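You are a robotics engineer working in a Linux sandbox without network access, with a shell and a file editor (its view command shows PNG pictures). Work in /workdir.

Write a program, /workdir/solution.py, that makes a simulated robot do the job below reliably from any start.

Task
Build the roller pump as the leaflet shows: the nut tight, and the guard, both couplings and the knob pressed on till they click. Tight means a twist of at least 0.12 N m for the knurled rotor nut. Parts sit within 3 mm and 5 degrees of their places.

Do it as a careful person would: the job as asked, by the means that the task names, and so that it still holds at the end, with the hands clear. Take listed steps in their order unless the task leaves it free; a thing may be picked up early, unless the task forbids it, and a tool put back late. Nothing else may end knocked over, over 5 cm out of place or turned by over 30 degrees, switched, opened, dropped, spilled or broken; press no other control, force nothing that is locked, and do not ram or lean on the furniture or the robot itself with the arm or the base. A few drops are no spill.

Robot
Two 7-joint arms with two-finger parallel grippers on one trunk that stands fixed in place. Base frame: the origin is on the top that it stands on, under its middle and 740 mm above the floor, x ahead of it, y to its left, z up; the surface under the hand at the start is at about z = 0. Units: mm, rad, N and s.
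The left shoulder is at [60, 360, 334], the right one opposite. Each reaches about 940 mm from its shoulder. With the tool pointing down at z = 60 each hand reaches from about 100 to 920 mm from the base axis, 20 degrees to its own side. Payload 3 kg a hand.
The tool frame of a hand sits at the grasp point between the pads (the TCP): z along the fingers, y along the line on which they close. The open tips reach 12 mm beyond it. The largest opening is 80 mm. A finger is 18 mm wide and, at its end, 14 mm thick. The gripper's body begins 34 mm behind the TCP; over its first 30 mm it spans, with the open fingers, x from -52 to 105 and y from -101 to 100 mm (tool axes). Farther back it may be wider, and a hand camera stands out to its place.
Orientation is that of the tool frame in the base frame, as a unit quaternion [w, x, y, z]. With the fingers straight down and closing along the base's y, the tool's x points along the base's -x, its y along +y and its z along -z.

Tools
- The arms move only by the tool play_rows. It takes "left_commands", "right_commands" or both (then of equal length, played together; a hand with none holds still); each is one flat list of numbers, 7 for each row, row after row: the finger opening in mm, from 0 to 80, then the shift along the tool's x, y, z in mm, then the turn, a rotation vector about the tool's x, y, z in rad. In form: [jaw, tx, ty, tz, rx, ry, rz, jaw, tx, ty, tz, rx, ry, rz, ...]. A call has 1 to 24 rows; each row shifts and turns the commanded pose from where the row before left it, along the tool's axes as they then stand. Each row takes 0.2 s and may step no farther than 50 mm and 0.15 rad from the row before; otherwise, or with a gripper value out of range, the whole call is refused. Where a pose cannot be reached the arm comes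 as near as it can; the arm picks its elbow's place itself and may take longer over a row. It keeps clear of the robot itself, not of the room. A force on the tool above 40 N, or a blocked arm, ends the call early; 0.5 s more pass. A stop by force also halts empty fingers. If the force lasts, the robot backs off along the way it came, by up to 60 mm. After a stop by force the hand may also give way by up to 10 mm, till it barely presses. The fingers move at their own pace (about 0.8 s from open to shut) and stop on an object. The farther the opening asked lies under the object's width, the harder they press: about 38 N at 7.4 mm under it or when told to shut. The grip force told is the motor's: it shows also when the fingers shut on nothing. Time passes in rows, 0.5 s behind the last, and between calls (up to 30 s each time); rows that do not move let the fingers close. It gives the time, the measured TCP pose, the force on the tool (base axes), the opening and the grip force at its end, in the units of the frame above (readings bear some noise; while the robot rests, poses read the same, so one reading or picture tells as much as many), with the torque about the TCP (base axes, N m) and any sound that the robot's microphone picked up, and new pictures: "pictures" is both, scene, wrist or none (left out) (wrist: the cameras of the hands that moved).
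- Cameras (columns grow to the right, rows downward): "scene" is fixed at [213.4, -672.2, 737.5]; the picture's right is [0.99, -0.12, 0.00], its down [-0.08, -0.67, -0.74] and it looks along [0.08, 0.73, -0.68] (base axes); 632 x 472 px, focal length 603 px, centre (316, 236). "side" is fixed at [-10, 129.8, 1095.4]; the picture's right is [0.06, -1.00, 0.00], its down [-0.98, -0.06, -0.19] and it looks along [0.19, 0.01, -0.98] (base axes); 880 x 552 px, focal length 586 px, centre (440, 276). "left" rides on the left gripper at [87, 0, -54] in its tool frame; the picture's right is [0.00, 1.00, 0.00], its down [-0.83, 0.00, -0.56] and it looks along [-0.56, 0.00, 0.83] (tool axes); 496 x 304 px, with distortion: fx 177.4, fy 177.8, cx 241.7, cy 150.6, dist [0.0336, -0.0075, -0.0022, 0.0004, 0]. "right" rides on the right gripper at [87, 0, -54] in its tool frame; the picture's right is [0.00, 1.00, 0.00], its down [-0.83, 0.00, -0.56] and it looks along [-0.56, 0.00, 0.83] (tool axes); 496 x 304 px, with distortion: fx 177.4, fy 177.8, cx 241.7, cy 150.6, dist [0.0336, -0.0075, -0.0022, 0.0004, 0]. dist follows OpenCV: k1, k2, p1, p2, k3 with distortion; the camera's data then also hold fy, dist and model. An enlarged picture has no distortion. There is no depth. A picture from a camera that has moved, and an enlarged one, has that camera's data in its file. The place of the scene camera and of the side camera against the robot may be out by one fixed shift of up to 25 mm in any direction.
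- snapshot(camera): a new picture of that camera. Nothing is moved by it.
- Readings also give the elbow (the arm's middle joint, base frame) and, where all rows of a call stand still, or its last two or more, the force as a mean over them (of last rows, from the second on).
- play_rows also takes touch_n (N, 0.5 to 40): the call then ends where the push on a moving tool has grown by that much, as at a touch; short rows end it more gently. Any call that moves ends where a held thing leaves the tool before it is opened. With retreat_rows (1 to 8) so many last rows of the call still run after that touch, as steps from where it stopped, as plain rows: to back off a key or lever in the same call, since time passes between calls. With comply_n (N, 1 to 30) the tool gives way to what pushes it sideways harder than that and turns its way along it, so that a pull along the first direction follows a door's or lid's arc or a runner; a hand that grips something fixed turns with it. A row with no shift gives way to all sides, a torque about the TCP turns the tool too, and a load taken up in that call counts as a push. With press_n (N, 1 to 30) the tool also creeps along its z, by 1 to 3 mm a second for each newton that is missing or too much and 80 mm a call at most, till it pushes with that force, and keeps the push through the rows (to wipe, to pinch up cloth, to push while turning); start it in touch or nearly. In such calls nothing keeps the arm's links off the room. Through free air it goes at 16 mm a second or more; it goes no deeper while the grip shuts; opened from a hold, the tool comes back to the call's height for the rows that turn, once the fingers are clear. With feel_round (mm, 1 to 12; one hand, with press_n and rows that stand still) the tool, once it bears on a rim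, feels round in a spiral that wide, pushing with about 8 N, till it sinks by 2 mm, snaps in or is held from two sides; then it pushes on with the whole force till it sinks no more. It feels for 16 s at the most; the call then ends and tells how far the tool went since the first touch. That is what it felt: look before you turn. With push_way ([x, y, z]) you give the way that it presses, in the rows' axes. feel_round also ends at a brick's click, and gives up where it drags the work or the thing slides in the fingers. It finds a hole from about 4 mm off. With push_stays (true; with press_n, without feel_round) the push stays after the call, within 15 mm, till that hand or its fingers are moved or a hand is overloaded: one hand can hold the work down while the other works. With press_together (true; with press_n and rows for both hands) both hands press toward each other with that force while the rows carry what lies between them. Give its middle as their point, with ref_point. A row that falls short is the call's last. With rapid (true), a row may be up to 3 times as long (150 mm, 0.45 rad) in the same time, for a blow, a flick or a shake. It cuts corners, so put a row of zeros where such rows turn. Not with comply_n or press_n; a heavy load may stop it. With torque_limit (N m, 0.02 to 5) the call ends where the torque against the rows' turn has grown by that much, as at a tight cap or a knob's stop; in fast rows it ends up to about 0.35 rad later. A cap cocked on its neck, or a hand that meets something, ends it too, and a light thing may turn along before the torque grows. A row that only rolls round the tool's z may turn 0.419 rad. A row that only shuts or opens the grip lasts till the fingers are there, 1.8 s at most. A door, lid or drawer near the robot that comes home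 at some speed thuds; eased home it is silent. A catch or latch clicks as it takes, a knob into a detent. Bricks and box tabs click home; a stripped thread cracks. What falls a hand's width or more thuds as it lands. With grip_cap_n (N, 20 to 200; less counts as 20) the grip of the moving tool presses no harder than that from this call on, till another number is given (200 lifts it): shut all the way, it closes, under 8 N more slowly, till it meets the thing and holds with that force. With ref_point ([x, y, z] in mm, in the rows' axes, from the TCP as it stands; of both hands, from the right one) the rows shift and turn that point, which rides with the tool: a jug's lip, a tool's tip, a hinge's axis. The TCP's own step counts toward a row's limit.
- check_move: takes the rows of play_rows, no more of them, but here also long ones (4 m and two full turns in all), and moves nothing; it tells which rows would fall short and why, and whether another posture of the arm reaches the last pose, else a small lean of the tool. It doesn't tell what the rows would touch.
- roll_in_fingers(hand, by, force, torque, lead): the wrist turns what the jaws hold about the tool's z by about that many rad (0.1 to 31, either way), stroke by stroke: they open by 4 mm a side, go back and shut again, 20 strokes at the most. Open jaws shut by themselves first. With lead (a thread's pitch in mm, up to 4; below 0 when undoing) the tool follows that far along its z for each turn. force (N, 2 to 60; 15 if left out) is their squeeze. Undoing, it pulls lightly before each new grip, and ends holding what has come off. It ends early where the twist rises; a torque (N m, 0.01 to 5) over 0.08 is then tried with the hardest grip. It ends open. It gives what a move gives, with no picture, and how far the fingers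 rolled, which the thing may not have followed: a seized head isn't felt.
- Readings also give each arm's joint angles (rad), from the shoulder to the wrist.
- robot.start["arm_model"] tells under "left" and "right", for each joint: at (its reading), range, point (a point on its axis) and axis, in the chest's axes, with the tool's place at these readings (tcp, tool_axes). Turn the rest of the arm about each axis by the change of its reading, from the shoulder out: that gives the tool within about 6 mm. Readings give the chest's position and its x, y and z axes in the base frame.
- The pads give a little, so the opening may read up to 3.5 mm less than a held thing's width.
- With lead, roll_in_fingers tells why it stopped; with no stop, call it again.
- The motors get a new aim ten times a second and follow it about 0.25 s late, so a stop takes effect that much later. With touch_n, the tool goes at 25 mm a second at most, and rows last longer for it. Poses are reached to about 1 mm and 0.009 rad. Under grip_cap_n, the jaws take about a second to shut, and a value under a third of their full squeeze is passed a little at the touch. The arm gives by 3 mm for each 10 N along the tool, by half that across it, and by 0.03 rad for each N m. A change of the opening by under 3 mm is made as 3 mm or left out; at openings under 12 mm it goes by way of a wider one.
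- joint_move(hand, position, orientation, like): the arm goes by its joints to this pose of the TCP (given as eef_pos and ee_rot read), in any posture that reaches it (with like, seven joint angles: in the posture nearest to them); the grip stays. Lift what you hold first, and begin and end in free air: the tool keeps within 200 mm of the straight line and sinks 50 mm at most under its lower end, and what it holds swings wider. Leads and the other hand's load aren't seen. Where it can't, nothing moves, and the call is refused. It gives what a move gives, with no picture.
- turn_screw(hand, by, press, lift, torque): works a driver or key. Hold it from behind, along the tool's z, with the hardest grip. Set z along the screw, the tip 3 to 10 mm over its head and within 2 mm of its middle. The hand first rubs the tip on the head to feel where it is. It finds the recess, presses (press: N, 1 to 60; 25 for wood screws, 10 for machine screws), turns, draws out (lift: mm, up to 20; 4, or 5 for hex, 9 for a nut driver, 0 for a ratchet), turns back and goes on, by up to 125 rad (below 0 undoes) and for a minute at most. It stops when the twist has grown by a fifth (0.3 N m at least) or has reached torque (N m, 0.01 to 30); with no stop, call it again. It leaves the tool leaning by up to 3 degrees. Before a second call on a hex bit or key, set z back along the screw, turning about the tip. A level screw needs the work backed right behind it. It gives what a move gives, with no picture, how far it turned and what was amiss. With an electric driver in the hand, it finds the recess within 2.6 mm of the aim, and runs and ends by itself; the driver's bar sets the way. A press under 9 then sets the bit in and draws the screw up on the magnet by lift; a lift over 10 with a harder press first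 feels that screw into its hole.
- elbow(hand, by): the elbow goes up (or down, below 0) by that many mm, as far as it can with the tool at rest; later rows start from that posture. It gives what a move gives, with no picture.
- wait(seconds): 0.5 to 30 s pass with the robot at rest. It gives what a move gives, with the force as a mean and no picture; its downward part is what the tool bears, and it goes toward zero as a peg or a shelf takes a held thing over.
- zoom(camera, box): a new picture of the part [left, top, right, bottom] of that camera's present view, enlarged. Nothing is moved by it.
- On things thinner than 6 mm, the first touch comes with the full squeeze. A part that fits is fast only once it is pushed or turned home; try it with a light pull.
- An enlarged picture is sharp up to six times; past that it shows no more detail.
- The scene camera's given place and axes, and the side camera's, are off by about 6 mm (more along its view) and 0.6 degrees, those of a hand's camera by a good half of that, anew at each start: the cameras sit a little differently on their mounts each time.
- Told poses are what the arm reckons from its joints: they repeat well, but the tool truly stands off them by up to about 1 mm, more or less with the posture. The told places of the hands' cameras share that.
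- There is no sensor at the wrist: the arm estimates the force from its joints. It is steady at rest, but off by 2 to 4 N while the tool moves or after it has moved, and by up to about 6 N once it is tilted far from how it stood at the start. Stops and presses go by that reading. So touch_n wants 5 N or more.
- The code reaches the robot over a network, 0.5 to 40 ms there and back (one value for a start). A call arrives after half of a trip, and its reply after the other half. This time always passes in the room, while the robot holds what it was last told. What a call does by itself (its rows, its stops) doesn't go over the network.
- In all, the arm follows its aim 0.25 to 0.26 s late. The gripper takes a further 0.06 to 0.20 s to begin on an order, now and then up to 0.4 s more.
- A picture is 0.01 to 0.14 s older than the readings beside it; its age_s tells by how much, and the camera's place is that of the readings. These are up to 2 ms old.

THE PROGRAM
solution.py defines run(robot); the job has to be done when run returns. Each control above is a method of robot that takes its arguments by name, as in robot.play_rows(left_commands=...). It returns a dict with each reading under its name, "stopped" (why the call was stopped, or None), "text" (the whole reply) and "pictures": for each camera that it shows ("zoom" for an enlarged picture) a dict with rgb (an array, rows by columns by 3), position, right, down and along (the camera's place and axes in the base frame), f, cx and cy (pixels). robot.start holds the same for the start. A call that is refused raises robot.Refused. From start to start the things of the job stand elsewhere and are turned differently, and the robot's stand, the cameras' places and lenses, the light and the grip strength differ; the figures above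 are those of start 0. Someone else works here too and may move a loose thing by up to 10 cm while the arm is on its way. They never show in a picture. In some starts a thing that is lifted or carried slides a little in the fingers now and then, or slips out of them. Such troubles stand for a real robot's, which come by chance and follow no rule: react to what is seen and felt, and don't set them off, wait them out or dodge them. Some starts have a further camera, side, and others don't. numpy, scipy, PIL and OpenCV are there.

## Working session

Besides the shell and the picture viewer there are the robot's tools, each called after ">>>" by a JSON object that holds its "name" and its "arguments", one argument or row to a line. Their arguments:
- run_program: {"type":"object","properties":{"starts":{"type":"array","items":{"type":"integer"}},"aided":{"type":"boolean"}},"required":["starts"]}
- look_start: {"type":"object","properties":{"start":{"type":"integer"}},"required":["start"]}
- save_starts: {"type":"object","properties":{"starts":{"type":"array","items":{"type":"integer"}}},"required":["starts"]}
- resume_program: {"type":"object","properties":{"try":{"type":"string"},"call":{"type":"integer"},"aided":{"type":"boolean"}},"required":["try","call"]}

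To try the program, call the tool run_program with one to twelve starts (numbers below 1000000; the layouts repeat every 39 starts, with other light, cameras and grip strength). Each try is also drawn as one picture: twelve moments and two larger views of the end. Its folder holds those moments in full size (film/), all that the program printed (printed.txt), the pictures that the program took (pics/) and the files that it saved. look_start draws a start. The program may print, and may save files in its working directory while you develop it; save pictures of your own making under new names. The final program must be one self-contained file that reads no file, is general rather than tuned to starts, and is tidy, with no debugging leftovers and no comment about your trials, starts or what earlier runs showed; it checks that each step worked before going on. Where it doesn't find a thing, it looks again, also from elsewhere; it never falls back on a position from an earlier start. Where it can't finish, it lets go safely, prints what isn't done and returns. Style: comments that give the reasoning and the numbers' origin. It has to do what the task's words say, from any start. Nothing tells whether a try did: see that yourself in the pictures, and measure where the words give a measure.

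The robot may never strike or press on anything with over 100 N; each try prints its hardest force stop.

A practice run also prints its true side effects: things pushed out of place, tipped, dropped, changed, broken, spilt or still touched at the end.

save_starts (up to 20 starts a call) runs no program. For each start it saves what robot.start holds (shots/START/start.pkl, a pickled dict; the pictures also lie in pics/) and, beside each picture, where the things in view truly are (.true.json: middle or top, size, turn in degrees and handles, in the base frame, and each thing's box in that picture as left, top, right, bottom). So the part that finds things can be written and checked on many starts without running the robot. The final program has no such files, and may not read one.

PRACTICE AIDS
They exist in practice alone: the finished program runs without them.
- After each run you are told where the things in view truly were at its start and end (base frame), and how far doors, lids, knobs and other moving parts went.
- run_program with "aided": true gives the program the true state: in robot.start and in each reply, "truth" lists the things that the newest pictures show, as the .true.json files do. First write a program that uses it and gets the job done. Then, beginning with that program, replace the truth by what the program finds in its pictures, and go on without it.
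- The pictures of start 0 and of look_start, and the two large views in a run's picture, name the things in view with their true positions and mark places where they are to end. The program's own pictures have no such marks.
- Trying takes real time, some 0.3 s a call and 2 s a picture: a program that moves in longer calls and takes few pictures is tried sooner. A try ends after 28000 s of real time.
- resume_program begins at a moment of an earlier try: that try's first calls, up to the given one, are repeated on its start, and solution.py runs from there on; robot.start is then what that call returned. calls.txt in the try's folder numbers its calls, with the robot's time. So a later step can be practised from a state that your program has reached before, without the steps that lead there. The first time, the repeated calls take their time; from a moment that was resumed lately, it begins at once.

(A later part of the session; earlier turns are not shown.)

```bash
cd /workdir && cat src/00_head.py src/10_geometry.py src/20_shapes.py
```

```text
"""Builds the roller pump of the leaflet with two arms and their hand cameras."""

import itertools
from dataclasses import dataclass, field

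import cv2
import numpy as np
from scipy.spatial.transform import Rotation


# ---------------------------------------------------------------------------------------------
# Poses: 4 x 4 matrices, lengths in mm
# ---------------------------------------------------------------------------------------------

UP = np.array([0.0, 0.0, 1.0])


def pose(position=(0, 0, 0), axes=None):
    matrix = np.eye(4)
    matrix[:3, 3] = position
    if axes is not None:
        matrix[:3, :3] = axes
    return matrix


def shift(x=0.0, y=0.0, z=0.0):
    return pose((x, y, z))


def turn(x=0.0, y=0.0, z=0.0):
    """A pure turn, given as a rotation vector."""
    return pose(axes=cv2.Rodrigues(np.array([x, y, z], float))[0])


def inverse(matrix):
    return pose(-matrix[:3, :3].T @ matrix[:3, 3], matrix[:3, :3].T)


def apply(matrix, points):
    return np.asarray(points, float) @ matrix[:3, :3].T + matrix[:3, 3]


def rotation_vector(matrix):
    return Rotation.from_matrix(matrix[:3, :3]).as_rotvec()


def heading(matrix):
    """The direction of a pose's x axis, seen from above."""
    return np.arctan2(matrix[1, 0], matrix[0, 0])


def lean(matrix):
    """How far a pose's z axis is from pointing up."""
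    return np.arccos(np.clip(matrix[2, 2], -1, 1))


def wrap(angle, period=2 * np.pi):
    return (angle + period / 2) % period - period / 2


def upright(x, y, z=0.0, yaw=0.0):
    return shift(x, y, z) @ turn(z=yaw)


def moved(matrix, step):
    """The pose after a step (shift, rotation vector) along its own axes."""
    return matrix @ shift(*step[:3]) @ turn(*step[3:])


def norm(vector):
    return np.linalg.norm(vector, axis=-1)


# ---------------------------------------------------------------------------------------------
# Shapes: every solid is a profile swept round a point (a turned part) or round a rectangle
# ---------------------------------------------------------------------------------------------

class Solid:
    """A profile of (distance from the core, height) corners, swept round the core rectangle.

    The profile runs anticlockwise: out along the bottom, up the outside, in along the top and,
    if it is hollow, down the bore. `lines` are the corners that show as a line even where
    they are not on the outline. A solid that isn't `drawn` only hides what is behind it.
    """

    def __init__(self, profile, at=(0, 0), core=(0, 0), lines=(), drawn=True, opaque=True):
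        self.profile = np.array(profile, float)
        self.at, self.core = np.array(at, float), np.array(core, float)
        self.lines, self.drawn, self.opaque = lines, drawn, opaque
        step = np.roll(self.profile, -1, 0) - self.profile
        self.normals = np.stack([step[:, 1], -step[:, 0]], 1) / norm(step)[:, None]
        self.radius = self.profile[:, 0].max()
        self.low, self.high = self.profile[:, 1].min(), self.profile[:, 1].max()
        # The section as a 0.1 mm grid, worn down by 0.2 mm so that no edge hides itself.
        cells = np.round((self.profile - [0, self.low]) * 10 + 4).astype(np.int32)
        cells[cells[:, 0] == 4, 0] = 0
        self.section = np.zeros(cells.max(0)[::-1] + 5, np.uint8)
        cv2.fillPoly(self.section, [cells], 1)
        self.section = cv2.erode(self.section, np.ones((5, 5), np.uint8)).astype(bool)

    def outward(self, points):
        """Level distance of points from the core."""
        return norm(np.maximum(np.abs(points[..., :2] - self.at) - self.core, 0))

    def distance(self, points):
        """Distance of points from the solid's hull; 0 or less inside."""
        beside = self.outward(points) - self.radius
        over = np.maximum(points[..., 2] - self.high, self.low - points[..., 2])
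        outside = np.hypot(np.maximum(beside, 0), np.maximum(over, 0))
        return outside + np.minimum(np.maximum(beside, over), 0)

    def hides(self, points, eye):
        """Which of the points lie behind this solid, seen from the eye."""
        ray = eye - points
        ray[np.abs(ray) < 1e-9] = 1e-9
        low = np.append(self.at - self.core - self.radius, self.low)
        high = np.append(self.at + self.core + self.radius, self.high)
        first, second = (low - points) / ray, (high - points) / ray
        enter = np.maximum(np.minimum(first, second).max(1), 0)
        leave = np.minimum(np.maximum(first, second).min(1), 1)
        hidden = enter < leave
        if hidden.any():
            along = np.linspace(enter[hidden], leave[hidden], 40).T[..., None]
            probes = points[hidden, None] + along * ray[hidden, None]
            rows = np.clip((probes[..., 2] - self.low) * 10 + 4.5, 0, len(self.section) - 1)
            columns = np.minimum(self.outward(probes) * 10 + 4.5, self.section.shape[1] - 1)
            hidden[hidden] = self.section[rows.astype(int), columns.astype(int)].any(1)
        return hidden

    def rim(self, distance, spacing):
        """Points and outward directions round the core, at that distance from it."""
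        count = max(2 if self.core.any() else 4, int(distance * np.pi / 2 / spacing + 0.5))
        angle = (np.arange(4 * count) + 0.5) * np.pi / 2 / count
        out = [np.stack([np.cos(angle), np.sin(angle)], 1)]
        feet = [np.sign(out[0]) * self.core]
        for axis in (0, 1):
            count = int(2 * self.core[axis] / spacing)
            for side in (-1, 1):
                foot, way = np.zeros((count, 2)), np.zeros((count, 2))
                foot[:, axis] = ((np.arange(count) + 0.5) * 2 / max(count, 1) - 1) * self.core[axis]
                foot[:, 1 - axis], way[:, 1 - axis] = side * self.core[1 - axis], side
                feet.append(foot)
                out.append(way)
        out = np.vstack(out)
        return self.at + np.vstack(feet) + distance * out, out

    def edges(self, eye, spacing):
        """Points and tangents of the lines that the eye would see, if nothing were in the way."""
        def facing(points, out, normal):
            ray = eye - points
            return normal[0] * (ray[:, :2] * out).sum(1) + normal[1] * ray[:, 2] > 0

        found = []
        angle = (np.arange(120) + 0.5) * np.pi / 60
        around = np.stack([np.cos(angle), np.sin(angle)], 1)
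        feet = self.at + np.sign(around) * self.core
        for i, (distance, height) in enumerate(self.profile):
            before, after = self.normals[i - 1], self.normals[i]
            if distance > 0:
                level, out = self.rim(distance, spacing)
                points = np.column_stack([level, np.full(len(level), height)])
                one, other = facing(points, out, before), facing(points, out, after)
                convex = before[0] * after[1] - before[1] * after[0] > 0
                keep = one | other if i in self.lines else (one != other) & convex
                tangents = np.column_stack([-out[:, 1], out[:, 0], np.zeros(len(out))])
                found.append((points[keep], tangents[keep], i, out[keep]))  #DEV found.append((points[keep], tangents[keep]))
            end = self.profile[(i + 1) % len(self.profile)]
            count = int((end[1] - height) / spacing)
            if after[0] > 0 and count > 0:
                starts = np.column_stack([feet + distance * around, np.full(120, height)])
                ends = np.column_stack([feet + end[0] * around, np.full(120, end[1])])
                seen = facing(starts, around, after)
                for k in np.flatnonzero(seen != np.roll(seen, 1)):
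                    way = ends[k] - starts[k]
                    points = starts[k] + np.outer((np.arange(count) + 0.5) / count, way)
                    found.append((points, np.tile(way / norm(way), (count, 1)), i + 0.5, np.tile(around[k], (count, 1))))  #DEV found.append((points, np.tile(way / norm(way), (count, 1))))
        return found


def post(radius, low, high, bevel=0.0, **options):
    """A solid cylinder, or with `core` a box, with a bevel round its top."""
    top = [(radius, high - bevel), (radius - bevel, high)] if bevel else [(radius, high)]
    return Solid([(0, low), (radius, low), *top, (0, high)], **options)


def block(half_x, half_y, low, high, corner=0.5, **options):
    return post(corner, low, high, core=(half_x - corner, half_y - corner), **options)


def mark(radius, height, **options):
    """A line on a level face: the rim of a hole or of a patch of colour."""
    profile = [(0, height - 0.2), (radius - 0.2, height - 0.2), (radius, height), (0, height)]
    return Solid(profile, lines=(2,), opaque=False, **options)


def hidden_by(scene, points, eye):
    """Which of the points (base frame) a scene, a list of (solids, pose), hides from the eye."""
    hidden = np.zeros(len(points), bool)
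    for solids, place in scene:
        back = inverse(place)
        local, local_eye = apply(back, points), apply(back, eye)
        for solid in solids:
            if solid.opaque:
                hidden |= solid.hides(local, local_eye)
    return hidden
```

```bash
cd /workdir && cat src/40_views.py src/60_arm.py
```

```text
# ---------------------------------------------------------------------------------------------
# Pictures, and fitting a shape's edges to them
# ---------------------------------------------------------------------------------------------

class View:
    """An enlarged (so undistorted) picture of a hand camera, with the tool's pose at the time."""

    def __init__(self, picture, tool, camera, scene=()):
        self.rgb, self.tool, self.camera, self.scene = picture["rgb"], tool, camera, list(scene)
        self.focal = picture["f"]
        self.centre = np.array([picture["cx"], picture["cy"]]) - 0.5  # to pixel indices
        self.size = np.array(self.rgb.shape[1::-1])
        lab = cv2.cvtColor(self.rgb.astype(np.float32) / 255, cv2.COLOR_RGB2Lab)
        # Colour counts for more than brightness, since shadows change only the latter.
        self.lab = cv2.GaussianBlur(lab * np.float32([1, 1.5, 1.5]), (0, 0), 0.8)

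    @property
    def pose(self):
        return self.tool @ self.camera.mount

    @property
    def eye(self):
        return self.pose[:3, 3]

    def depth(self, points):
        return apply(inverse(self.pose), points)[..., 2]

    def project(self, points):
        local = apply(inverse(self.pose), points)
        return local[..., :2] / np.maximum(local[..., 2:], 1) * self.focal + self.centre

    def on_level(self, pixels, height):
        """Where the rays of these pixels meet the level plane at that height."""
        slopes = (np.asarray(pixels, float) - self.centre) / self.focal
        rays = np.concatenate([slopes, np.ones_like(slopes[..., :1])], -1) @ self.pose[:3, :3].T
        return self.eye + rays * (height - self.eye[2]) / np.minimum(rays[..., 2:], -1e-3)

    def holds(self, pixels, margin=3):
        return ((pixels > margin) & (pixels < self.size - 1 - margin)).all(-1)

    def sample(self, image, pixels):
        pixels = pixels.astype(np.float32)
        return cv2.remap(image, pixels[..., 0], pixels[..., 1], cv2.INTER_LINEAR,
                         borderMode=cv2.BORDER_REPLICATE)

    def edges(self, solids, place, scene=()):
        """Points (base frame) on the shape's visible lines, and their normals in the picture."""
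        eye = apply(inverse(place), self.eye)
        spacing = 5 * max(self.depth(place[:3, 3]), 60) / self.focal  # a point every 5 pixels
        lines = [line for solid in solids if solid.drawn for line in solid.edges(eye, spacing)]
        points = apply(place, np.vstack([line[0] for line in lines]))
        tangents = np.vstack([line[1] for line in lines]) @ place[:3, :3].T
        keep = self.holds(self.project(points))
        keep[keep] = ~hidden_by([(solids, place), *scene, *self.scene], points[keep], self.eye)
        points, tangents = points[keep], tangents[keep]
        along = self.project(points + 0.1 * tangents) - self.project(points)
        along /= norm(along)[:, None] + 1e-9
        return points, np.column_stack([-along[:, 1], along[:, 0]])

    def nearest_edges(self, points, normals, reach):
        """How far along each normal the best edge within reach (pixels) lies, and its contrast."""
        offsets = np.arange(-reach - 1, reach + 1.01, 0.5)
        line = self.project(points)[:, None] + offsets[:, None] * normals[:, None]
        aside = 1.5 * normals[:, None, ::-1] * [1, -1]
        colours = sum(self.sample(self.lab, line + k * aside) for k in (-1, 0, 1)) / 3
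        contrast = norm(colours[:, 2:] - colours[:, :-2])
        left, middle, right = contrast[:, :-2], contrast[:, 1:-1], contrast[:, 2:]
        offsets = offsets[2:-2]
        merit = np.sqrt(middle) * np.exp(-0.8 * (offsets / reach) ** 2)
        merit[(middle < left) | (middle <= right)] = 0
        best = np.arange(len(points)), merit.argmax(1)
        bend = np.minimum(left[best] - 2 * middle[best] + right[best], -1e-6)
        fine = np.clip(0.25 * (left[best] - right[best]) / bend, -0.5, 0.5)
        return offsets[best[1]] + fine, np.where(merit[best] > 0, middle[best], 0)


def support(solids, place, views, scene=()):
    """The share of the shape's visible lines that have an edge in the pictures, 0 to 1."""
    hits = []
    for view in views:
        points, normals = view.edges(solids, place, scene)
        if len(points):
            offsets, contrast = view.nearest_edges(points, normals, 3)
            # Grain and wood give contrasts up to about 1; true edges lie within 1.5 pixels.
            hits.append(np.clip(contrast - 0.8, 0, 1) * np.clip(2 - np.abs(offsets), 0, 1))
    return float(np.concatenate(hits).mean()) if sum(map(len, hits)) > 12 else 0.0


def fit(solids, place, views, freedom, reach, scene=(), mount_freedom=(0,) * 6):
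    """Move a shape till its lines lie on the pictures' edges; returns its pose.

    `freedom` is how far (mm, rad) it may be off along and about its own axes, 0 for not at all;
    `reach` (mm) is how far edges are looked for at first. With `mount_freedom`, the mount of the
    views' camera is adjusted too.
    """
    spread = np.array([*freedom, *mount_freedom], float)
    free = spread > 0
    total = np.zeros(12)
    for share in (1, 0.8, 0.6, 0.4, 0.25, 0.15, 0, 0):
        rows, misses, weights, scales = [], [], [], []
        for view in views:
            points, normals = view.edges(solids, place, scene)
            if len(points) < 5:
                continue
            seen = apply(inverse(view.pose), points)
            pixels = max(2.5, share * reach * view.focal / seen[:, 2].mean())
            offsets, contrast = view.nearest_edges(points, normals, pixels)
            # How each point moves along its normal as it moves in the camera's frame.
            slope = np.column_stack([normals, -(normals * seen[:, :2]).sum(1) / seen[:, 2]])
            slope *= view.focal / seen[:, 2:]
            own = slope @ view.pose[:3, :3].T @ place[:3, :3]
            rows.append(np.hstack([own, np.cross(apply(inverse(place), points), own),
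                                   -slope, -np.cross(seen, slope)]))
            misses.append(offsets)
            weights.append(np.clip(contrast / 3, 0, 1) ** 2)
            scales.append(np.full(len(points), pixels))
        if not rows:
            break
        rows = np.vstack(rows)[:, free]
        misses, weights, scales = map(np.concatenate, (misses, weights, scales))
        step = np.zeros(12)
        # Neighbouring points share their errors, so each counts a tenth against the prior.
        for tolerance in (0.8, 0.5, 0.35, 0.3, 0.3):
            left = (misses - rows @ step[free]) / (tolerance * scales)
            weighted = rows.T * (0.1 * weights / (1 + left ** 2) ** 2)
            step[free] = np.linalg.solve(weighted @ rows + np.diag(spread[free] ** -2),
                                         weighted @ misses - total[free] / spread[free] ** 2)
        total += step
        place = moved(place, step[:6])
        views[0].camera.mount = moved(views[0].camera.mount, step[6:])
    return place


# ---------------------------------------------------------------------------------------------
# An arm with its hand and camera
# ---------------------------------------------------------------------------------------------

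SHOULDERS = {"left": np.array([60.0, 360.0]), "right": np.array([60.0, -360.0])}
DOWN = pose(axes=np.diag([-1.0, 1.0, -1.0]))  # fingers down, camera on the robot's side


def hand_pose(position, yaw=0.0, tilt=0.0):
    """A tool pose: fingers down, turned by yaw, then leaned so that the camera rises."""
    return shift(*position) @ turn(z=yaw) @ DOWN @ turn(y=tilt)


def picture_axes(picture):
    u, _, v = np.linalg.svd(np.column_stack([picture[k] for k in ("right", "down", "along")]))
    return u @ v


class Camera:
    """A hand camera. `told` is its given pose in the tool frame, `mount` the calibrated one."""

    def __init__(self, picture, tool):
        self.told = inverse(tool) @ pose(picture["position"], picture_axes(picture))
        self.mount = self.told.copy()
        self.calibrated = False
        self.matrix = np.array([[picture["f"], 0, picture["cx"]],
                                [0, picture.get("fy", picture["f"]), picture["cy"]], [0, 0, 1]])
        self.distortion = np.array(picture.get("dist", np.zeros(5)), float)
        self.size = np.array(picture["rgb"].shape[1::-1])

    def box_round(self, points):
        """The smallest box of the picture's shape, inside it, round points in the tool frame."""
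        local = apply(inverse(self.mount), points)
        local[:, 2] = np.maximum(local[:, 2], norm(local[:, :2]) / 2)  # keep the lens model valid
        pixels = cv2.projectPoints(local, np.zeros(3), np.zeros(3), self.matrix, self.distortion)
        low, high = pixels[0][:, 0].min(0), pixels[0][:, 0].max(0)
        half = self.size / 2 * np.clip(((high - low) / self.size).max(), 1 / 6, 1)  # sharp to 6 x
        middle = np.clip((low + high) / 2, half, self.size - half)
        return [int(round(edge)) for edge in (*(middle - half), *(middle + half))]


class Arm:
    def __init__(self, robot, side):
        self.robot, self.side = robot, side
        self.note(robot.start)
        self.aim, self.jaw = self.tool, 80.0
        self.camera = Camera(robot.start["pictures"][side], self.tool)

    def note(self, reply):
        self.reply = reply
        w, x, y, z = reply[f"{self.side}_ee_rot"]
        self.tool = pose(reply[f"{self.side}_eef_pos"], Rotation.from_quat([x, y, z, w]).as_matrix())
        self.width = reply[f"{self.side}_gripper_width"]
        self.force = np.array(reply.get(f"{self.side}_mean force", reply[f"{self.side}_force"]))
        self.joints = reply[f"{self.side}_joint angles"]

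    def rows(self, path, jaw, step, swing, start=None):
        """Rows that lead through the poses of the path, in steps of at most so many mm and rad."""
        rows, here = [], self.aim if start is None else start
        for goal in path:
            way, angle = goal[:3, 3] - here[:3, 3], rotation_vector(inverse(here) @ goal)
            count = int(max(norm(way) / step, norm(angle) / swing) - 1e-6) + 1
            for k in range(count):
                axes = (here @ turn(*angle * k / count))[:3, :3]
                rows.append([jaw, *axes.T @ way / count, *angle / count])
            here = goal
        return rows

    def commands(self, rows):
        return {f"{self.side}_commands": [float(value) for row in rows for value in row]}

    def play(self, rows, **options):
        """Play rows, 24 to a call; returns why they were stopped, or None."""
        for first in range(0, len(rows), 24):
            self.note(self.robot.play_rows(**self.commands(rows[first:first + 24]),
                                           pictures="none", **options))
            if self.reply["stopped"]:
                break
        return self.reply["stopped"]

    def still(self, count):
        return [[self.jaw, 0, 0, 0, 0, 0, 0]] * count

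    def move(self, *path, jaw=None, step=40.0, swing=0.14, rest=0, **options):
        """Go through the poses; returns why the move was stopped, or None."""
        self.jaw = self.jaw if jaw is None else jaw
        stopped = self.play(self.rows(path, self.jaw, step, swing) + self.still(rest), **options)
        self.aim = self.tool if stopped else path[-1]
        return stopped

    def reaches(self, path, jaw=None):
        """Whether the arm can go through these poses, clear of the robot itself."""
        rows = self.rows(path, self.jaw if jaw is None else jaw, 1000, 3)
        try:
            return "fall short" not in self.robot.check_move(**self.commands(rows))["text"]
        except self.robot.Refused:
            return False

    def way_to(self, goal, start, height, spin):
        """Poses from start to goal: up, round the shoulder at that height, and down again.

        The hand turns about the vertical by `spin` whole turns more than it has to.
        """
        shoulder = SHOULDERS[self.side]
        ends = [end[:2, 3] - shoulder for end in (start, goal)]
        radii, bearings = norm(ends), [np.arctan2(end[1], end[0]) for end in ends]
        yaw = wrap(np.arctan2(*goal[1::-1, 1]) - np.arctan2(*start[1::-1, 1]))
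        rest = rotation_vector(inverse(turn(z=yaw) @ start) @ goal)
        yaw += spin * 2 * np.pi
        heights = [max(end[2, 3], height) for end in (start, goal)]
        count = 1 + int(max(abs(bearings[1] - bearings[0]) / 0.45, abs(yaw) / 1.5))
        path = []
        for share in np.linspace(0, 1, count + 1):
            radius, bearing, z = (np.interp(share, (0, 1), pair) for pair in (radii, bearings, heights))
            axes = turn(z=share * yaw) @ start @ turn(*share * rest)
            level = shoulder + radius * np.array([np.cos(bearing), np.sin(bearing)])
            path.append(pose((*level, z), axes[:3, :3]))
        return path[int(start[2, 3] >= height):] + [goal] * int(goal[2, 3] < height)

    def look(self, points):
        """An enlarged picture of the region round these points (base frame)."""
        box = self.camera.box_round(apply(inverse(self.tool), points))
        picture = self.robot.zoom(camera=self.side, box=box)["pictures"]["zoom"]
        # A picture's axes are told ten times as finely as the tool's own.
        tool = pose(self.tool[:3, 3], picture_axes(picture) @ self.camera.told[:3, :3].T)
        view = View(picture, tool, self.camera, [(fingers(self.width), tool)])
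        DUMP(self, view, picture)  #DEV
        return view


def fingers(width):
    """The fingers in the tool frame, as far as they hide things from the camera."""
    parts = []
    for side in (-1, 1):
        parts.append(block(9.5, 8.5, -9.5, 12.5, at=(0, side * (width / 2 + 6.5))))
        parts.append(block(12, 12, -38, -9.5, at=(0, side * (width / 2 + 16))))
    return parts


def ball(centre, radius):
    """Six points that stand for a ball, for framing a picture."""
    return np.asarray(centre, float) + radius * np.vstack([np.eye(3), -np.eye(3)])
```

```bash
cd /workdir && cat dev/build.py dev/dump.py dev/mock.py dev/mont.py dev/x_survey.py dev/x_under.py dev/overview.py; cat dev/fitdev.py
```

```text
"""build.py final | build.py dev [extra files...] -> solution.py"""
import sys, glob, re
mode=sys.argv[1]; out=''
for f in sorted(glob.glob('/workdir/src/*.py')):
    for line in open(f):
        if '#DEV' in line:
            code,repl=line.split('#DEV',1); ind=re.match(r' *',code).group()
            if mode=='final' or repl.strip():
                if repl.strip(): out+=ind+repl.strip()+'\n'
                continue
        out+=line
if mode!='final':
    for f in ['/workdir/dev/dump.py']+sys.argv[2:]: out+='\n'+open(f).read()
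open('/workdir/solution.py','w').write(out.rstrip('\n')+'\n')
import pickle, time, os
_DUMPS = [0]; TAG = ['']
def DUMP(arm, view, picture, **extra):
    _DUMPS[0] += 1
    pickle.dump(dict(picture=picture, tool=view.tool, mount=arm.camera.mount, told=arm.camera.told, side=arm.side, width=arm.width, tag=TAG[0], joints=arm.joints, **extra), open(f'v{_DUMPS[0]:03d}.pkl', 'wb'))
    view.number = _DUMPS[0]
"""Smoke test: perfect motion, blank pictures."""
import pickle, numpy as np, runpy, os, sys, tempfile
from scipy.spatial.transform import Rotation as Rot
class Refused(Exception): pass
class Mock:
    Refused=Refused
    def __init__(s,n=0):
        s.start=pickle.load(open(f'/workdir/shots/{n}/start.pkl','rb')); s.st={k:v for k,v in s.start.items() if k!='pictures'}; s.n=0
        import json; s.start['truth']=json.load(open(f'/workdir/shots/{n}/pics/000_side.true.json'))['things']
    def R(s,h): w,x,y,z=s.st[h+'_ee_rot']; return Rot.from_quat([x,y,z,w]).as_matrix()
    def play_rows(s,pictures='none',**kw):
        s.n+=1
        for h in('left','right'):
            if h+'_commands' in kw:
                rows=np.reshape(kw[h+'_commands'],(-1,7)); assert 1<=len(rows)<=24
                p=np.array(s.st[h+'_eef_pos']); R=s.R(h)
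                for r in rows:
                    assert np.linalg.norm(r[1:4])<=50 and (np.linalg.norm(r[4:])<=0.15 or abs(r[4])+abs(r[5])<1e-9 and abs(r[6])<=0.419) and 0<=r[0]<=80,r
                    p=p+R@r[1:4]; R=R@Rot.from_rotvec(r[4:]).as_matrix()
                q=Rot.from_matrix(R).as_quat(); s.st[h+'_eef_pos']=list(p); s.st[h+'_ee_rot']=[q[3],*q[:3]]; s.st[h+'_gripper_width']=rows[-1,0]
        return dict(s.st,pictures={})
    def check_move(s,**kw): return dict(text='every row is in reach')
    def wait(s,**kw): return dict(s.st,pictures={})
    def zoom(s,camera,box):
        assert 0<=box[0]<box[2]<=496 and 0<=box[1]<box[3]<=304,box
        R=s.R(camera); k=496/(box[2]-box[0])
        return dict(pictures=dict(zoom=dict(rgb=np.random.randint(100,104,(305,496,3)).astype(np.uint8),position=s.st[camera+'_eef_pos']+R@[87,0,-54],right=R@[0,1,0],down=R@[-.827,0,-.562],along=R@[-.562,0,.827],f=177*k,cx=(242-box[0])*k,cy=(151-box[1])*k)))
if __name__=='__main__':
    g=runpy.run_path('/workdir/solution.py'); os.chdir(tempfile.mkdtemp()); m=Mock(int(sys.argv[1]) if sys.argv[1:] else 0); g['run'](m); print('mock ok',m.n)
import cv2, numpy as np, sys
def mont(paths, out, cols=2, scale=1.0, labels=None):
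    ims=[cv2.imread(p) if isinstance(p,str) else p for p in paths]
    if scale!=1: ims=[cv2.resize(i,None,fx=scale,fy=scale,interpolation=cv2.INTER_CUBIC if scale>1 else cv2.INTER_AREA) for i in ims]
    h=max(i.shape[0] for i in ims); w=max(i.shape[1] for i in ims)
    rows=(len(ims)+cols-1)//cols
    M=np.zeros((rows*h,cols*w,3),np.uint8)
    for k,i in enumerate(ims):
        if i.ndim==2: i=cv2.cvtColor(i,cv2.COLOR_GRAY2BGR)
        i=i.copy()
        if labels: cv2.putText(i,str(labels[k]),(4,14),0,0.5,(0,255,255),1)
        M[k//cols*h:k//cols*h+i.shape[0],k%cols*w:k%cols*w+i.shape[1]]=i
    cv2.imwrite(out,M)
if __name__=='__main__':
    out=sys.argv[1]; cols=int(sys.argv[2]); sc=float(sys.argv[3])
    mont(sys.argv[4:],out,cols,sc,labels=['/'.join(p.split('/')[-3:]).replace('/pics','') for p in sys.argv[4:]])
def run(robot):
    arms = {s: Arm(robot, s) for s in ('left', 'right')}
    for side, sg in (('left', 1), ('right', -1)):
        a = arms[side]
        g = hand_pose((390, sg * 260, 420), 0, 0.45)
        path = a.way_to(g, a.aim, 400, 0)
        ok = a.reaches(path); s = a.move(*path, rest=1)
        print(side, ok, s, a.tool[:3, 3].round(), a.joints)
    for side, sg in (('left', 1), ('right', -1)):
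        a = arms[side]
        TAG[0] = 'survey'
        for y in (400, 80):
            for x in (150, 400):
                a.look([[x + dx, sg * y + dy, 0] for dx in (-170, 170) for dy in (-200, 200)])
        a.look(ball([300, sg * 200, 0], 500))
def side_zoom(robot, P, half):
    pic = robot.start['pictures']['side']; d = np.asarray(P) - pic['position']; z = d @ pic['along']
    u, v = pic['f'] * (d @ pic['right']) / z + pic['cx'], pic['f'] * (d @ pic['down']) / z + pic['cy']; h = half * pic['f'] / z
    try: robot.zoom(camera='side', box=[int(np.clip(b, 0, m)) for b, m in zip((u - h * 1.6, v - h, u + h * 1.6, v + h), (880, 552) * 2)])
    except robot.Refused as e: print(e)
def run(robot):
    a = Arm(robot, 'right'); l = Arm(robot, 'left')
    l.move(*l.way_to(hand_pose((350, 500, 400)), l.aim, 400, 0))
    r = np.radians
    for name, p, yaw, op, half in [('rotor', (177, -92, 21), r(-12), 26, 45), ('nut', (205, 5, 15), 0, 40, 45), ('plate', (202, 64, 13), r(-10), 64, 45), ('roller', (457, -5, 15), 0, 36, 45),
          ('cassette', (432 + 47 * np.cos(r(-21)), -198 + 47 * np.sin(r(-21)), 36), r(-21), 70, 80), ('guard', (336, -361, 22), r(90), 52, 65), ('coupling', (323 + 7 * 0.29, -473 - 7 * .956, 13), r(107), 34, 45), ('knob', (247, -335, 15), r(90), 44, 45)]:
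        TAG[0] = name
        g = hand_pose(p, yaw); path = a.way_to(shift(z=60) @ g, a.aim, 160, 0)
        if not a.reaches(path + [g], op): print(name, 'unreachable'); continue
        a.move(*path, jaw=op, rest=1); a.look(ball(p, half * 0.6))
        s = a.move(g, step=15, rest=1); a.look(ball(p, half * 0.5))
        a.move(g, jaw=0, rest=4); w = a.width; p0 = a.tool[:3, 3] - g[:3, 3]
        a.look(ball(p, half * 0.5))
        s2 = a.move(shift(z=60) @ g, step=20, rest=1); a.look(ball(a.tool[:3, 3], half * 0.5))
        print(name, s, s2, w, a.width, a.reply['right_finger_force'], p0.round(1), a.force)
        show = shift(380, -480, 290) @ turn(x=-1.0) @ hand_pose((0, 0, 0), 0)
        s = a.move(*a.way_to(show, a.aim, 250, 0), rest=1); side_zoom(robot, apply(a.tool, [0, 0, 10]), half)
        s2 = a.move(*a.way_to(shift(z=40) @ g, a.aim, 200, 0)); s3 = a.move(shift(z=0.3) @ g, step=10); print(s, s2, s3, a.force)
        a.move(a.aim, jaw=op, rest=3); a.move(shift(z=100) @ g)
import pickle, json, numpy as np, cv2, sys
from collections import Counter
allnames=Counter()
for s in range(39):
    st=pickle.load(open(f'shots/{s}/start.pkl','rb'))
    things={}
    for c in st['pictures']:
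        t=json.load(open(f'shots/{s}/pics/000_{c}.true.json'))
        for th in t['things']:
            things[(th['name'],tuple(th['centre']))]=th
    print('START',s,list(st['pictures']),'L',st['left_eef_pos'],'R',st['right_eef_pos'],'chest',st['chest position'], st['chest axes'][0])
    print('   ', '; '.join(f"{n} {int(c[0])},{int(c[1])},{int(c[2])} y{th['yaw']:.0f}"+(f" t{th['tilt']}" if th['tilt'] else '') for (n,c),th in sorted(things.items())))
    for (n,c),th in things.items(): allnames[(n,tuple(th['size']),th['tilt'])]+=1
for k,v in sorted(allnames.items()): print(k,v)
"""Offline bundle adjustment with shape parameters free (dev only)."""
import numpy as np, cv2, json, pickle, sys, glob, os
from scipy.spatial.transform import Rotation
np.set_printoptions(precision=3,suppress=True,linewidth=200)
for f in ['10_geometry','20_shapes']: exec(open(f'/workdir/src/{f}.py').read())
sys.path.insert(0,'/workdir/dev')
from mont import mont
def ortho(M):
    u,s,v=np.linalg.svd(M); return u@v
class V:
    def __init__(s,pic,told=None):
        s.rgb=pic['rgb']; s.f=pic['f']; s.c=np.array([pic['cx'],pic['cy']])
        s.told=pose(pic['position'],ortho(np.array([pic['right'],pic['down'],pic['along']]).T)) if told is None else told
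        lab=cv2.cvtColor(s.rgb.astype(np.float32)/255,cv2.COLOR_RGB2Lab)*np.float32([1,1.5,1.5])
        s.img=cv2.GaussianBlur(lab,(0,0),0.8); s.mount=np.eye(4); s.extra=[]
    @property
    def pose(s): return s.told@s.mount
    def project(s,P):
        q=apply(inverse(s.pose),P); return q[...,:2]/q[...,2:]*s.f+s.c+PIX
PIX=-0.5
def loadpic(png):
    j=json.load(open(png[:-4]+'.json')); j={k:(np.array(v) if isinstance(v,list) else v) for k,v in j.items()}
    j['rgb']=cv2.imread(png)[:,:,::-1].copy(); return j
def edgepts(v,solids,place,scene=(),px=6):
    eye=v.pose[:3,3]; le=apply(inverse(place),eye); sp=px*max(norm(le-[0,0,solids[0].high]),50)/v.f
    P=[];T=[];I=[];O=[]
    for k,s in enumerate(solids):
        if not s.drawn: continue
        for p,t,i,o in s.edges(le,sp):
            P.append(p);T.append(t);I.append(np.tile([k,i],(len(p),1)));O.append(o)
    P=apply(place,np.vstack(P));T=np.vstack(T)@place[:3,:3].T;I=np.vstack(I);O=np.vstack(O)
    uv=v.project(P); H,W=v.rgb.shape[:2]
    ok=(uv>3).all(1)&(uv<[W-4,H-4]).all(1)&(apply(inverse(v.pose),P)[:,2]>10)
    ok[ok]=~hidden_by([(solids,place),*scene,*v.extra],P[ok],eye)
    return P[ok],T[ok],I[ok],O[ok]
def search(v,P,T,rng):
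    uv=v.project(P); t=v.project(P+0.1*T)-uv; t/=norm(t)[:,None]+1e-9; n=np.stack([-t[:,1],t[:,0]],1)
    s=np.arange(-rng-1,rng+1.01,0.5); prof=0
    for o in (-1.5,0,1.5):
        q=(uv[:,None]+s[None,:,None]*n[:,None]+o*t[:,None]).astype(np.float32)
        prof=prof+cv2.remap(v.img,q[...,0],q[...,1],cv2.INTER_LINEAR,borderMode=cv2.BORDER_REPLICATE)/3
    g=norm(prof[:,2:]-prof[:,:-2]); s=s[1:-1]
    peak=(g[:,1:-1]>=g[:,:-2])&(g[:,1:-1]>g[:,2:])
    sc=np.where(peak,np.sqrt(g[:,1:-1])*np.exp(-0.5*(s[1:-1]/(rng*0.8))**2),0); k=sc.argmax(1)+1; r=np.arange(len(P))
    a,b,c=g[r,k-1],g[r,k],g[r,k+1]; off=s[k]+0.25*(a-c)/np.minimum(a-2*b+c,-1e-6)
    b=np.where(sc.max(1)>0,b,0); off=np.clip(off,-rng,rng)
    q=apply(inverse(v.pose),P); gc=np.column_stack([n,-(n*q[:,:2]).sum(1)/q[:,2]])*v.f/q[:,2:]
    return off,b,gc,q,uv,n
def bundle(make,params,free,views,place,sig,msig=None,ranges=(12,8,5,3,2,2,2),scene=(),verbose=True,priors=None):
    """make(params)->solids; free: names; sig: prior sigma of place steps; msig: prior sigma of mount steps"""
    params=dict(params); tot=np.zeros(12+len(free))
    sg=np.r_[sig,np.zeros(6) if msig is None else msig,[3.0]*len(free)]
    for rng in ranges:
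        solids=make(params); A=[];B=[];Wt=[];per=[]
        ds=[]
        for nme in free:
            p2=dict(params); p2[nme]+=0.01; s2=make(p2)
            ds.append([((b.profile-a.profile)/0.01,(b.at-a.at)/0.01,(b.core-a.core)/0.01) for a,b in zip(solids,s2)])
        for v in views:
            P,T,I,O=edgepts(v,solids,place,scene)
            if len(P)==0: per.append((0,0,0)); continue
            off,b,gc,q,uv,n=search(v,P,T,rng)
            gl=gc@v.pose[:3,:3].T@place[:3,:3]; Pl=apply(inverse(place),P)
            J=[gl,np.cross(Pl,gl),-gc,-np.cross(q,gc)]
            for d in ds:
                col=np.zeros(len(P))
                for k,(dp,da,dc) in enumerate(d):
                    m=I[:,0]==k
                    if not m.any(): continue
                    i=I[m,1]; dd=(dp[np.floor(i).astype(int)]+dp[np.ceil(i).astype(int)%len(dp)])/2
                    rel=Pl[m,:2]-solids[k].at
                    dxy=O[m]*dd[:,:1]+da+np.sign(rel)*dc*(np.abs(O[m])>1e-6)
                    col[m]=(gl[m,:2]*dxy).sum(1)+gl[m,2]*dd[:,1]
                J.append(col[:,None])
            w=np.clip(b/3,0,1)**2
            A.append(np.hstack(J));B.append(off);Wt.append(w); per.append((len(P),np.sqrt(np.average(np.minimum(off**2,4),weights=w+1e-9)),np.mean((abs(off)<1)&(b>1.5))))
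        A=np.vstack(A);B=np.concatenate(B);Wt=np.concatenate(Wt); m=sg>0; x=np.zeros(len(sg))
        for it in range(6):
            r=B-A@x; w=Wt/(1+(r/(0.25*rng))**2)**2 if it else Wt/(1+(r/(0.6*rng))**2)
            H=(A[:,m].T*w)@A[:,m]+np.diag(1/sg[m]**2); x[m]=np.linalg.solve(H,(A[:,m].T*w)@B-tot[m]/sg[m]**2)
        tot+=x; place=moved(place,x[:6])
        if msig is not None:
            M=moved(views[0].mount,x[6:12])
            for v in views: v.mount=M
        for nme,d in zip(free,x[12:]): params[nme]+=d
    sd=np.zeros(len(sg)); sd[m]=np.sqrt(np.diag(np.linalg.inv(H)))
    if verbose:
        print('place',place[:3,3],'yaw',np.degrees(heading(place)).round(2),'lean',np.degrees(lean(place)).round(2),'mount',views[0].mount[:3,3],np.degrees(rotation_vector(views[0].mount)))
        print({k:(round(float(params[k]),2),round(float(s),2)) for k,s in zip(free,sd[12:])}); print(' '.join(f'{n}:{a:.2f}/{b:.2f}' for n,a,b in per))
    return params,place
def overlay(v,solids,place,scene=(),scale=1):
    P,T,I,O=edgepts(v,solids,place,scene,px=5); im=v.rgb[:,:,::-1].copy()
    if scale!=1: im=cv2.resize(im,None,fx=scale,fy=scale,interpolation=cv2.INTER_CUBIC)
    for u in (v.project(P)+0.5)*scale-0.5: cv2.circle(im,tuple(np.round(u*16).astype(int)),12,(0,255,0),-1,cv2.LINE_AA,4)
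    return im
```

View /workdir/start0/pics/000_scene.png

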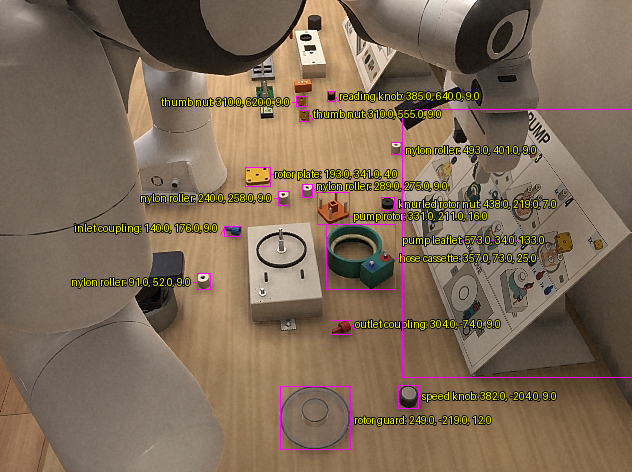

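View /workdir/start0/pics/000_side.png

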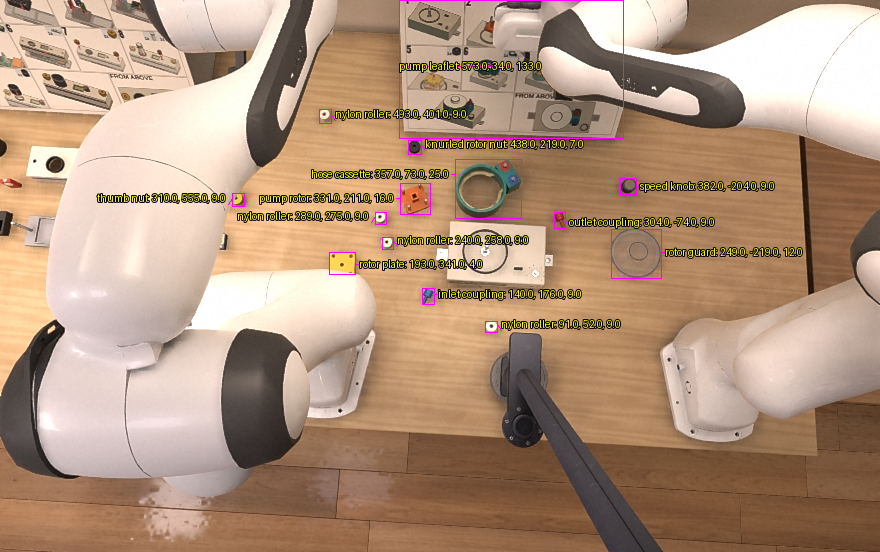

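```bash
cd /workdir && ls view runs; ls runs/010_start0 runs/011_start1; python3 - <<'E'
import json
t=json.load(open('shots/0/pics/000_side.true.json'))
print(t.keys())
for th in t['things']: print(th)
E
```

```text
runs:
003_start0
004_start0
005_start1
006_start0
007_start0
008_start0
009_start0
009_start4
009_start8
010_start0
010_start4
010_start8
011_start1

view:
a.png
b.png
runs/010_start0:
calls.txt
film
film.png
pics
printed.txt
solution.py
v001.pkl
v002.pkl
v003.pkl
v004.pkl
v005.pkl
v006.pkl
v007.pkl
v008.pkl
v009.pkl
v010.pkl

runs/011_start1:
calls.txt
film
film.png
pics
printed.txt
solution.py
v001.pkl
v002.pkl
v003.pkl
v004.pkl
v005.pkl
v006.pkl
v007.pkl
v008.pkl
v009.pkl
v010.pkl
v011.pkl
v012.pkl
v013.pkl
v014.pkl
v015.pkl
v016.pkl
v017.pkl
v018.pkl
v019.pkl
v020.pkl
v021.pkl
v022.pkl
v023.pkl
v024.pkl
dict_keys(['time_s', 'things'])
{'name': 'pump rotor', 'centre': [331.0, 211.0, 16.0], 'size': [48.0, 48.0, 32.0], 'yaw': 114.0, 'tilt': 0, 'foot_top_z': [0.0, 33.0], 'box': [400, 183, 430, 214]}
{'name': 'nylon roller', 'centre': [493.0, 401.0, 9.0], 'size': [20.0, 20.0, 18.0], 'yaw': 140.0, 'tilt': 0, 'foot_top_z': [0.0, 18.0], 'box': [319, 109, 331, 123]}
{'name': 'nylon roller', 'centre': [240.0, 258.0, 9.0], 'size': [20.0, 20.0, 18.0], 'yaw': 47.0, 'tilt': 0, 'foot_top_z': [0.0, 18.0], 'box': [382, 237, 393, 249]}
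{'name': 'nylon roller', 'centre': [91.0, 52.0, 9.0], 'size': [20.0, 20.0, 18.0], 'yaw': -134.0, 'tilt': 0, 'foot_top_z': [0.0, 18.0], 'box': [485, 321, 497, 332]}
{'name': 'nylon roller', 'centre': [289.0, 275.0, 9.0], 'size': [20.0, 20.0, 18.0], 'yaw': 88.0, 'tilt': 0, 'foot_top_z': [0.0, 18.0], 'box': [375, 212, 386, 224]}
{'name': 'rotor plate', 'centre': [193.0, 341.0, 4.0], 'size': [48.0, 48.0, 8.0], 'yaw': -87.0, 'tilt': 0, 'foot_top_z': [0.0, 8.0], 'box': [329, 252, 355, 274]}
{'name': 'hose cassette', 'centre': [357.0, 73.0, 25.0], 'size': [122.0, 96.0, 49.0], 'yaw': -58.0, 'tilt': 0, 'foot_top_z': [0.0, 49.0], 'box': [455, 159, 521, 218]}
{'name': 'knurled rotor nut', 'centre': [438.0, 219.0, 7.0], 'size': [24.0, 24.0, 14.0], 'yaw': -84.0, 'tilt': 0, 'foot_top_z': [0.0, 14.0], 'box': [408, 140, 421, 154]}
{'name': 'rotor guard', 'centre': [249.0, -219.0, 12.0], 'size': [96.0, 96.0, 24.0], 'yaw': 166.0, 'tilt': 0, 'foot_top_z': [0.0, 24.0], 'box': [611, 229, 661, 278]}
{'name': 'inlet coupling', 'centre': [140.0, 176.0, 9.0], 'size': [17.0, 17.0, 29.0], 'yaw': 157.0, 'tilt': 90, 'foot_top_z': [0.0, 17.0], 'box': [422, 288, 434, 304]}
{'name': 'outlet coupling', 'centre': [304.0, -74.0, 9.0], 'size': [17.0, 17.0, 29.0], 'yaw': -158.0, 'tilt': 90, 'foot_top_z': [0.0, 17.0], 'box': [554, 212, 565, 228]}
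{'name': 'speed knob', 'centre': [382.0, -204.0, 9.0], 'size': [26.0, 26.0, 17.0], 'yaw': 48.0, 'tilt': 0, 'foot_top_z': [0.0, 17.0], 'box': [620, 178, 636, 194]}
{'name': 'pump leaflet', 'centre': [573.0, 34.0, 133.0], 'size': [420.0, 193.0, 265.0], 'yaw': -89.0, 'tilt': 0, 'foot_top_z': [0.0, 265.0], 'box': [399, 0, 623, 138]}
{'name': 'thumb nut', 'centre': [310.0, 555.0, 9.0], 'size': [24.0, 24.0, 18.0], 'yaw': 90.0, 'tilt': 0, 'foot_top_z': [0.0, 18.0], 'box': [232, 193, 244, 206]}
{'name': 'reading knob', 'centre': [385.0, 640.0, 9.0], 'size': [19.0, 19.0, 17.0], 'yaw': 90.0, 'tilt': 0, 'foot_top_z': [0.0, 17.0]}
{'name': 'thumb nut', 'centre': [310.0, 620.0, 9.0], 'size': [24.0, 24.0, 18.0], 'yaw': 90.0, 'tilt': 0, 'foot_top_z': [0.0, 18.0]}
```

```bash
cd /workdir && python3 - <<'E'
import pickle, json, numpy as np
short={'nylon roller':'R','rotor plate':'pl','pump rotor':'ro','knurled rotor nut':'nut','hose cassette':'cas','rotor guard':'gu','speed knob':'kn','inlet coupling':'in','outlet coupling':'out','pump leaflet':'LF'}
for s in range(39):
    st=pickle.load(open(f'shots/{s}/start.pkl','rb'))
    things={}
    for c in st['pictures']:
        t=json.load(open(f'shots/{s}/pics/000_{c}.true.json'))
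        for th in t['things']:
            things[(th['name'],tuple(th['centre']))]=th
    print(s,' '.join(f"{short.get(n,n)}{int(c[0])},{int(c[1])}" for (n,c),th in sorted(things.items()) if n in short))
E
```

```text
0 cas357,73 in140,176 nut438,219 R91,52 R240,258 R289,275 R493,401 out304,-74 LF573,34 ro331,211 gu249,-219 pl193,341 kn382,-204
1 cas432,-198 in385,-18 nut205,5 R300,221 R335,69 R350,135 R457,-5 out323,-473 LF619,-150 ro177,-92 gu336,-361 pl202,64 kn247,-335
2 cas392,-76 in202,-272 nut54,-105 R242,61 R354,48 R398,265 R446,66 out503,-507 LF617,-179 ro492,146 gu359,-339 pl180,-54 kn327,-468
3 cas412,-108 in343,15 nut145,-79 R146,72 R199,129 R387,19 R418,81 out258,-233 LF615,29 ro114,7 gu247,-422 pl200,285 kn533,-247
4 cas71,144 in455,-26 nut423,135 R146,272 R262,-116 R348,-176 R498,296 out123,-18 LF598,-74 ro328,338 gu123,-170 pl341,223 kn310,-130
5 cas432,-21 in398,-207 nut186,-28 R97,21 R247,13 R296,35 R488,132 out175,-362 LF624,-142 ro208,169 gu270,-345 pl396,110 kn465,-372
6 cas416,25 in414,-80 nut292,340 R140,-20 R210,82 R250,133 R449,-179 out432,-237 LF619,-50 ro225,383 gu111,-158 pl346,131 kn342,-273
7 cas407,-155 in461,95 nut228,229 R127,23 R367,-16 R380,159 R384,52 out320,126 LF619,-50 ro117,-49 gu227,-233 pl163,166 kn338,-280
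8 cas292,-202 in321,-387 nut11,256 R252,309 R254,33 R278,-81 R291,181 out306,70 LF521,-116 ro161,52 gu202,-531 pl361,225 kn40,-229
9 cas426,-156 in361,-331 nut278,19 R352,-24 R382,54 R405,-15 R461,78 out180,-271 LF619,-150 ro465,164 gu175,-456 pl172,95 kn303,-531
10 cas402,33 in314,-42 nut399,380 R95,121 R153,242 R317,233 R367,210 out323,87 LF569,100 ro280,346 gu146,-163 pl189,416 kn181,-44
11 cas432,-58 in395,118 nut363,170 R203,244 R279,155 R339,103 R436,213 out487,-240 LF622,-70 ro115,-151 gu302,-265 pl370,344 kn453,-421
12 cas215,-255 in375,-61 nut368,202 R197,107 R362,118 R414,202 R425,109 out340,-221 LF615,-46 ro240,275 gu303,-470 pl387,22 kn422,-308
13 cas431,-20 in294,-142 nut373,200 R143,171 R250,199 R290,214 R461,256 out229,-246 LF621,5 ro151,-1 gu139,-114 pl454,135 kn420,-256
14 cas418,-109 in258,-222 nut380,2 R85,48 R326,156 R384,155 R457,78 out430,-231 LF619,-88 ro204,200 gu142,-185 pl282,366 kn303,-431
15 cas380,-57 in232,-198 nut226,149 R245,393 R354,40 R355,237 R421,161 out107,2 LF569,-50 ro300,117 gu289,-368 pl152,240
16 cas396,-148 in191,-56 nut388,237 R106,38 R192,215 R325,90 R350,161 out169,-287 LF569,50 ro264,394 gu272,-163 pl453,324 kn302,-56
17 cas380,7 in318,-178 nut180,166 R328,-117 R423,208 R434,144 R480,264 out401,-143 LF569,0 ro240,307 gu208,-182 pl332,151 kn337,-261
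18 cas404,-25 in469,-307 nut258,129 R141,-31 R180,-91 R330,126 R439,300 out512,-369 LF615,-46 ro339,247 gu405,-203 pl399,137 kn354,-378
19 cas362,-36 in406,91 nut314,270 R26,207 R245,158 R336,159 R338,68 out321,-166 LF557,131 ro128,-143 gu481,-221 pl192,282 kn243,-257
20 cas303,382 in193,250 nut425,413 R95,197 R178,201 R348,477 R375,233 out299,-244 LF574,199 ro163,76 gu214,-107 pl191,371 kn488,-178
21 cas389,208 in438,-273 nut220,376 R153,266 R289,323 R385,332 R386,-79 out451,-128 LF611,89 ro100,116 gu223,-213 pl179,151 kn321,-115
22 cas401,188 in391,-306 nut238,361 R289,338 R300,288 R354,305 R397,34 out378,-28 LF622,35 ro129,128 gu115,-119 pl430,411 kn361,-97
23 cas143,91 in456,144 nut508,290 R94,200 R268,249 R356,-148 R422,246 out245,-149 LF604,-133 ro540,224 gu210,-314 pl335,118 kn391,-214
24 cas395,-64 in363,-379 nut194,330 R209,124 R236,82 R281,232 R289,125 out262,-353 LF563,-61 ro135,185 gu340,-201 pl374,75 kn420,-295
25 cas416,-252 in431,-163 nut434,-65 R266,34 R298,-46 R377,-97 R391,-466 LF609,-223 ro155,-88 gu219,-437 pl213,122 kn345,-468
26 cas436,-79 in423,-237 nut273,134 R146,27 R212,348 R299,260 R352,155 out489,-364 LF622,-48 ro146,-54 gu115,-189 pl387,254 kn365,-299
27 cas441,-62 in328,-102 nut444,322 R293,211 R399,401 R411,249 R452,225 out261,-149 LF627,-17 ro196,268 gu269,-286 pl193,142 kn439,-239
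28 cas377,16 in211,89 nut163,-56 R269,108 R373,-88 R385,329 R462,-48 out376,-190 LF603,39 ro438,159 gu296,-375 pl197,237 kn524,-411
29 cas443,-127 in294,16 nut276,190 R158,108 R321,79 R417,-2 R451,37 out365,-477 LF623,-128 ro145,-110 gu356,-305 pl190,16 kn267,-427
30 cas423,-97 in330,-226 nut398,235 R185,311 R242,-173 R328,-155 R449,230 out416,47 LF597,-10 ro102,172 gu218,-266 pl414,154 kn156,-102
31 cas414,4 in446,117 nut328,175 R153,238 R276,221 R306,-225 R436,190 out122,-44 LF611,41 ro347,272 gu494,-303 pl475,307 kn246,-236
32 cas439,0 in469,-178 nut388,221 R128,126 R150,-90 R228,151 R464,265 out344,46 LF619,-50 ro332,123 gu272,-326 pl250,213 kn187,-207
33 cas428,48 in513,-276 nut412,219 R196,344 R238,260 R302,418 R320,175 out260,-114 LF617,31 ro343,287 gu405,-157 pl500,360 kn354,-271
34 cas430,-43 in259,-277 nut272,319 R117,-22 R213,274 R392,-226 R424,61 out351,-72 LF612,-39 ro459,340 gu376,-381 pl321,153 kn292,-232
35 cas303,-66 in252,-247 nut218,142 R76,162 R209,249 R215,193 R215,311 out203,-154 LF514,-39 ro145,199 gu65,-158 pl346,304 kn156,-189
36 cas388,108 in400,-209 nut465,241 R92,145 R149,71 R385,-153 R474,-135 out206,-166 LF624,-129 ro288,256 gu264,-268 pl152,-98 kn475,-244
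37 cas421,-52 in352,-404 nut336,89 R219,104 R412,54 R457,356 R458,288 out210,-173 LF598,28 ro345,226 gu396,-255 pl305,313 kn440,-154
38 cas453,-48 in501,-359 nut472,89 R112,207 R170,23 R328,114 R369,-103 out360,-328 LF619,-63 ro93,-37 gu235,-237 pl319,253 kn433,-165
```

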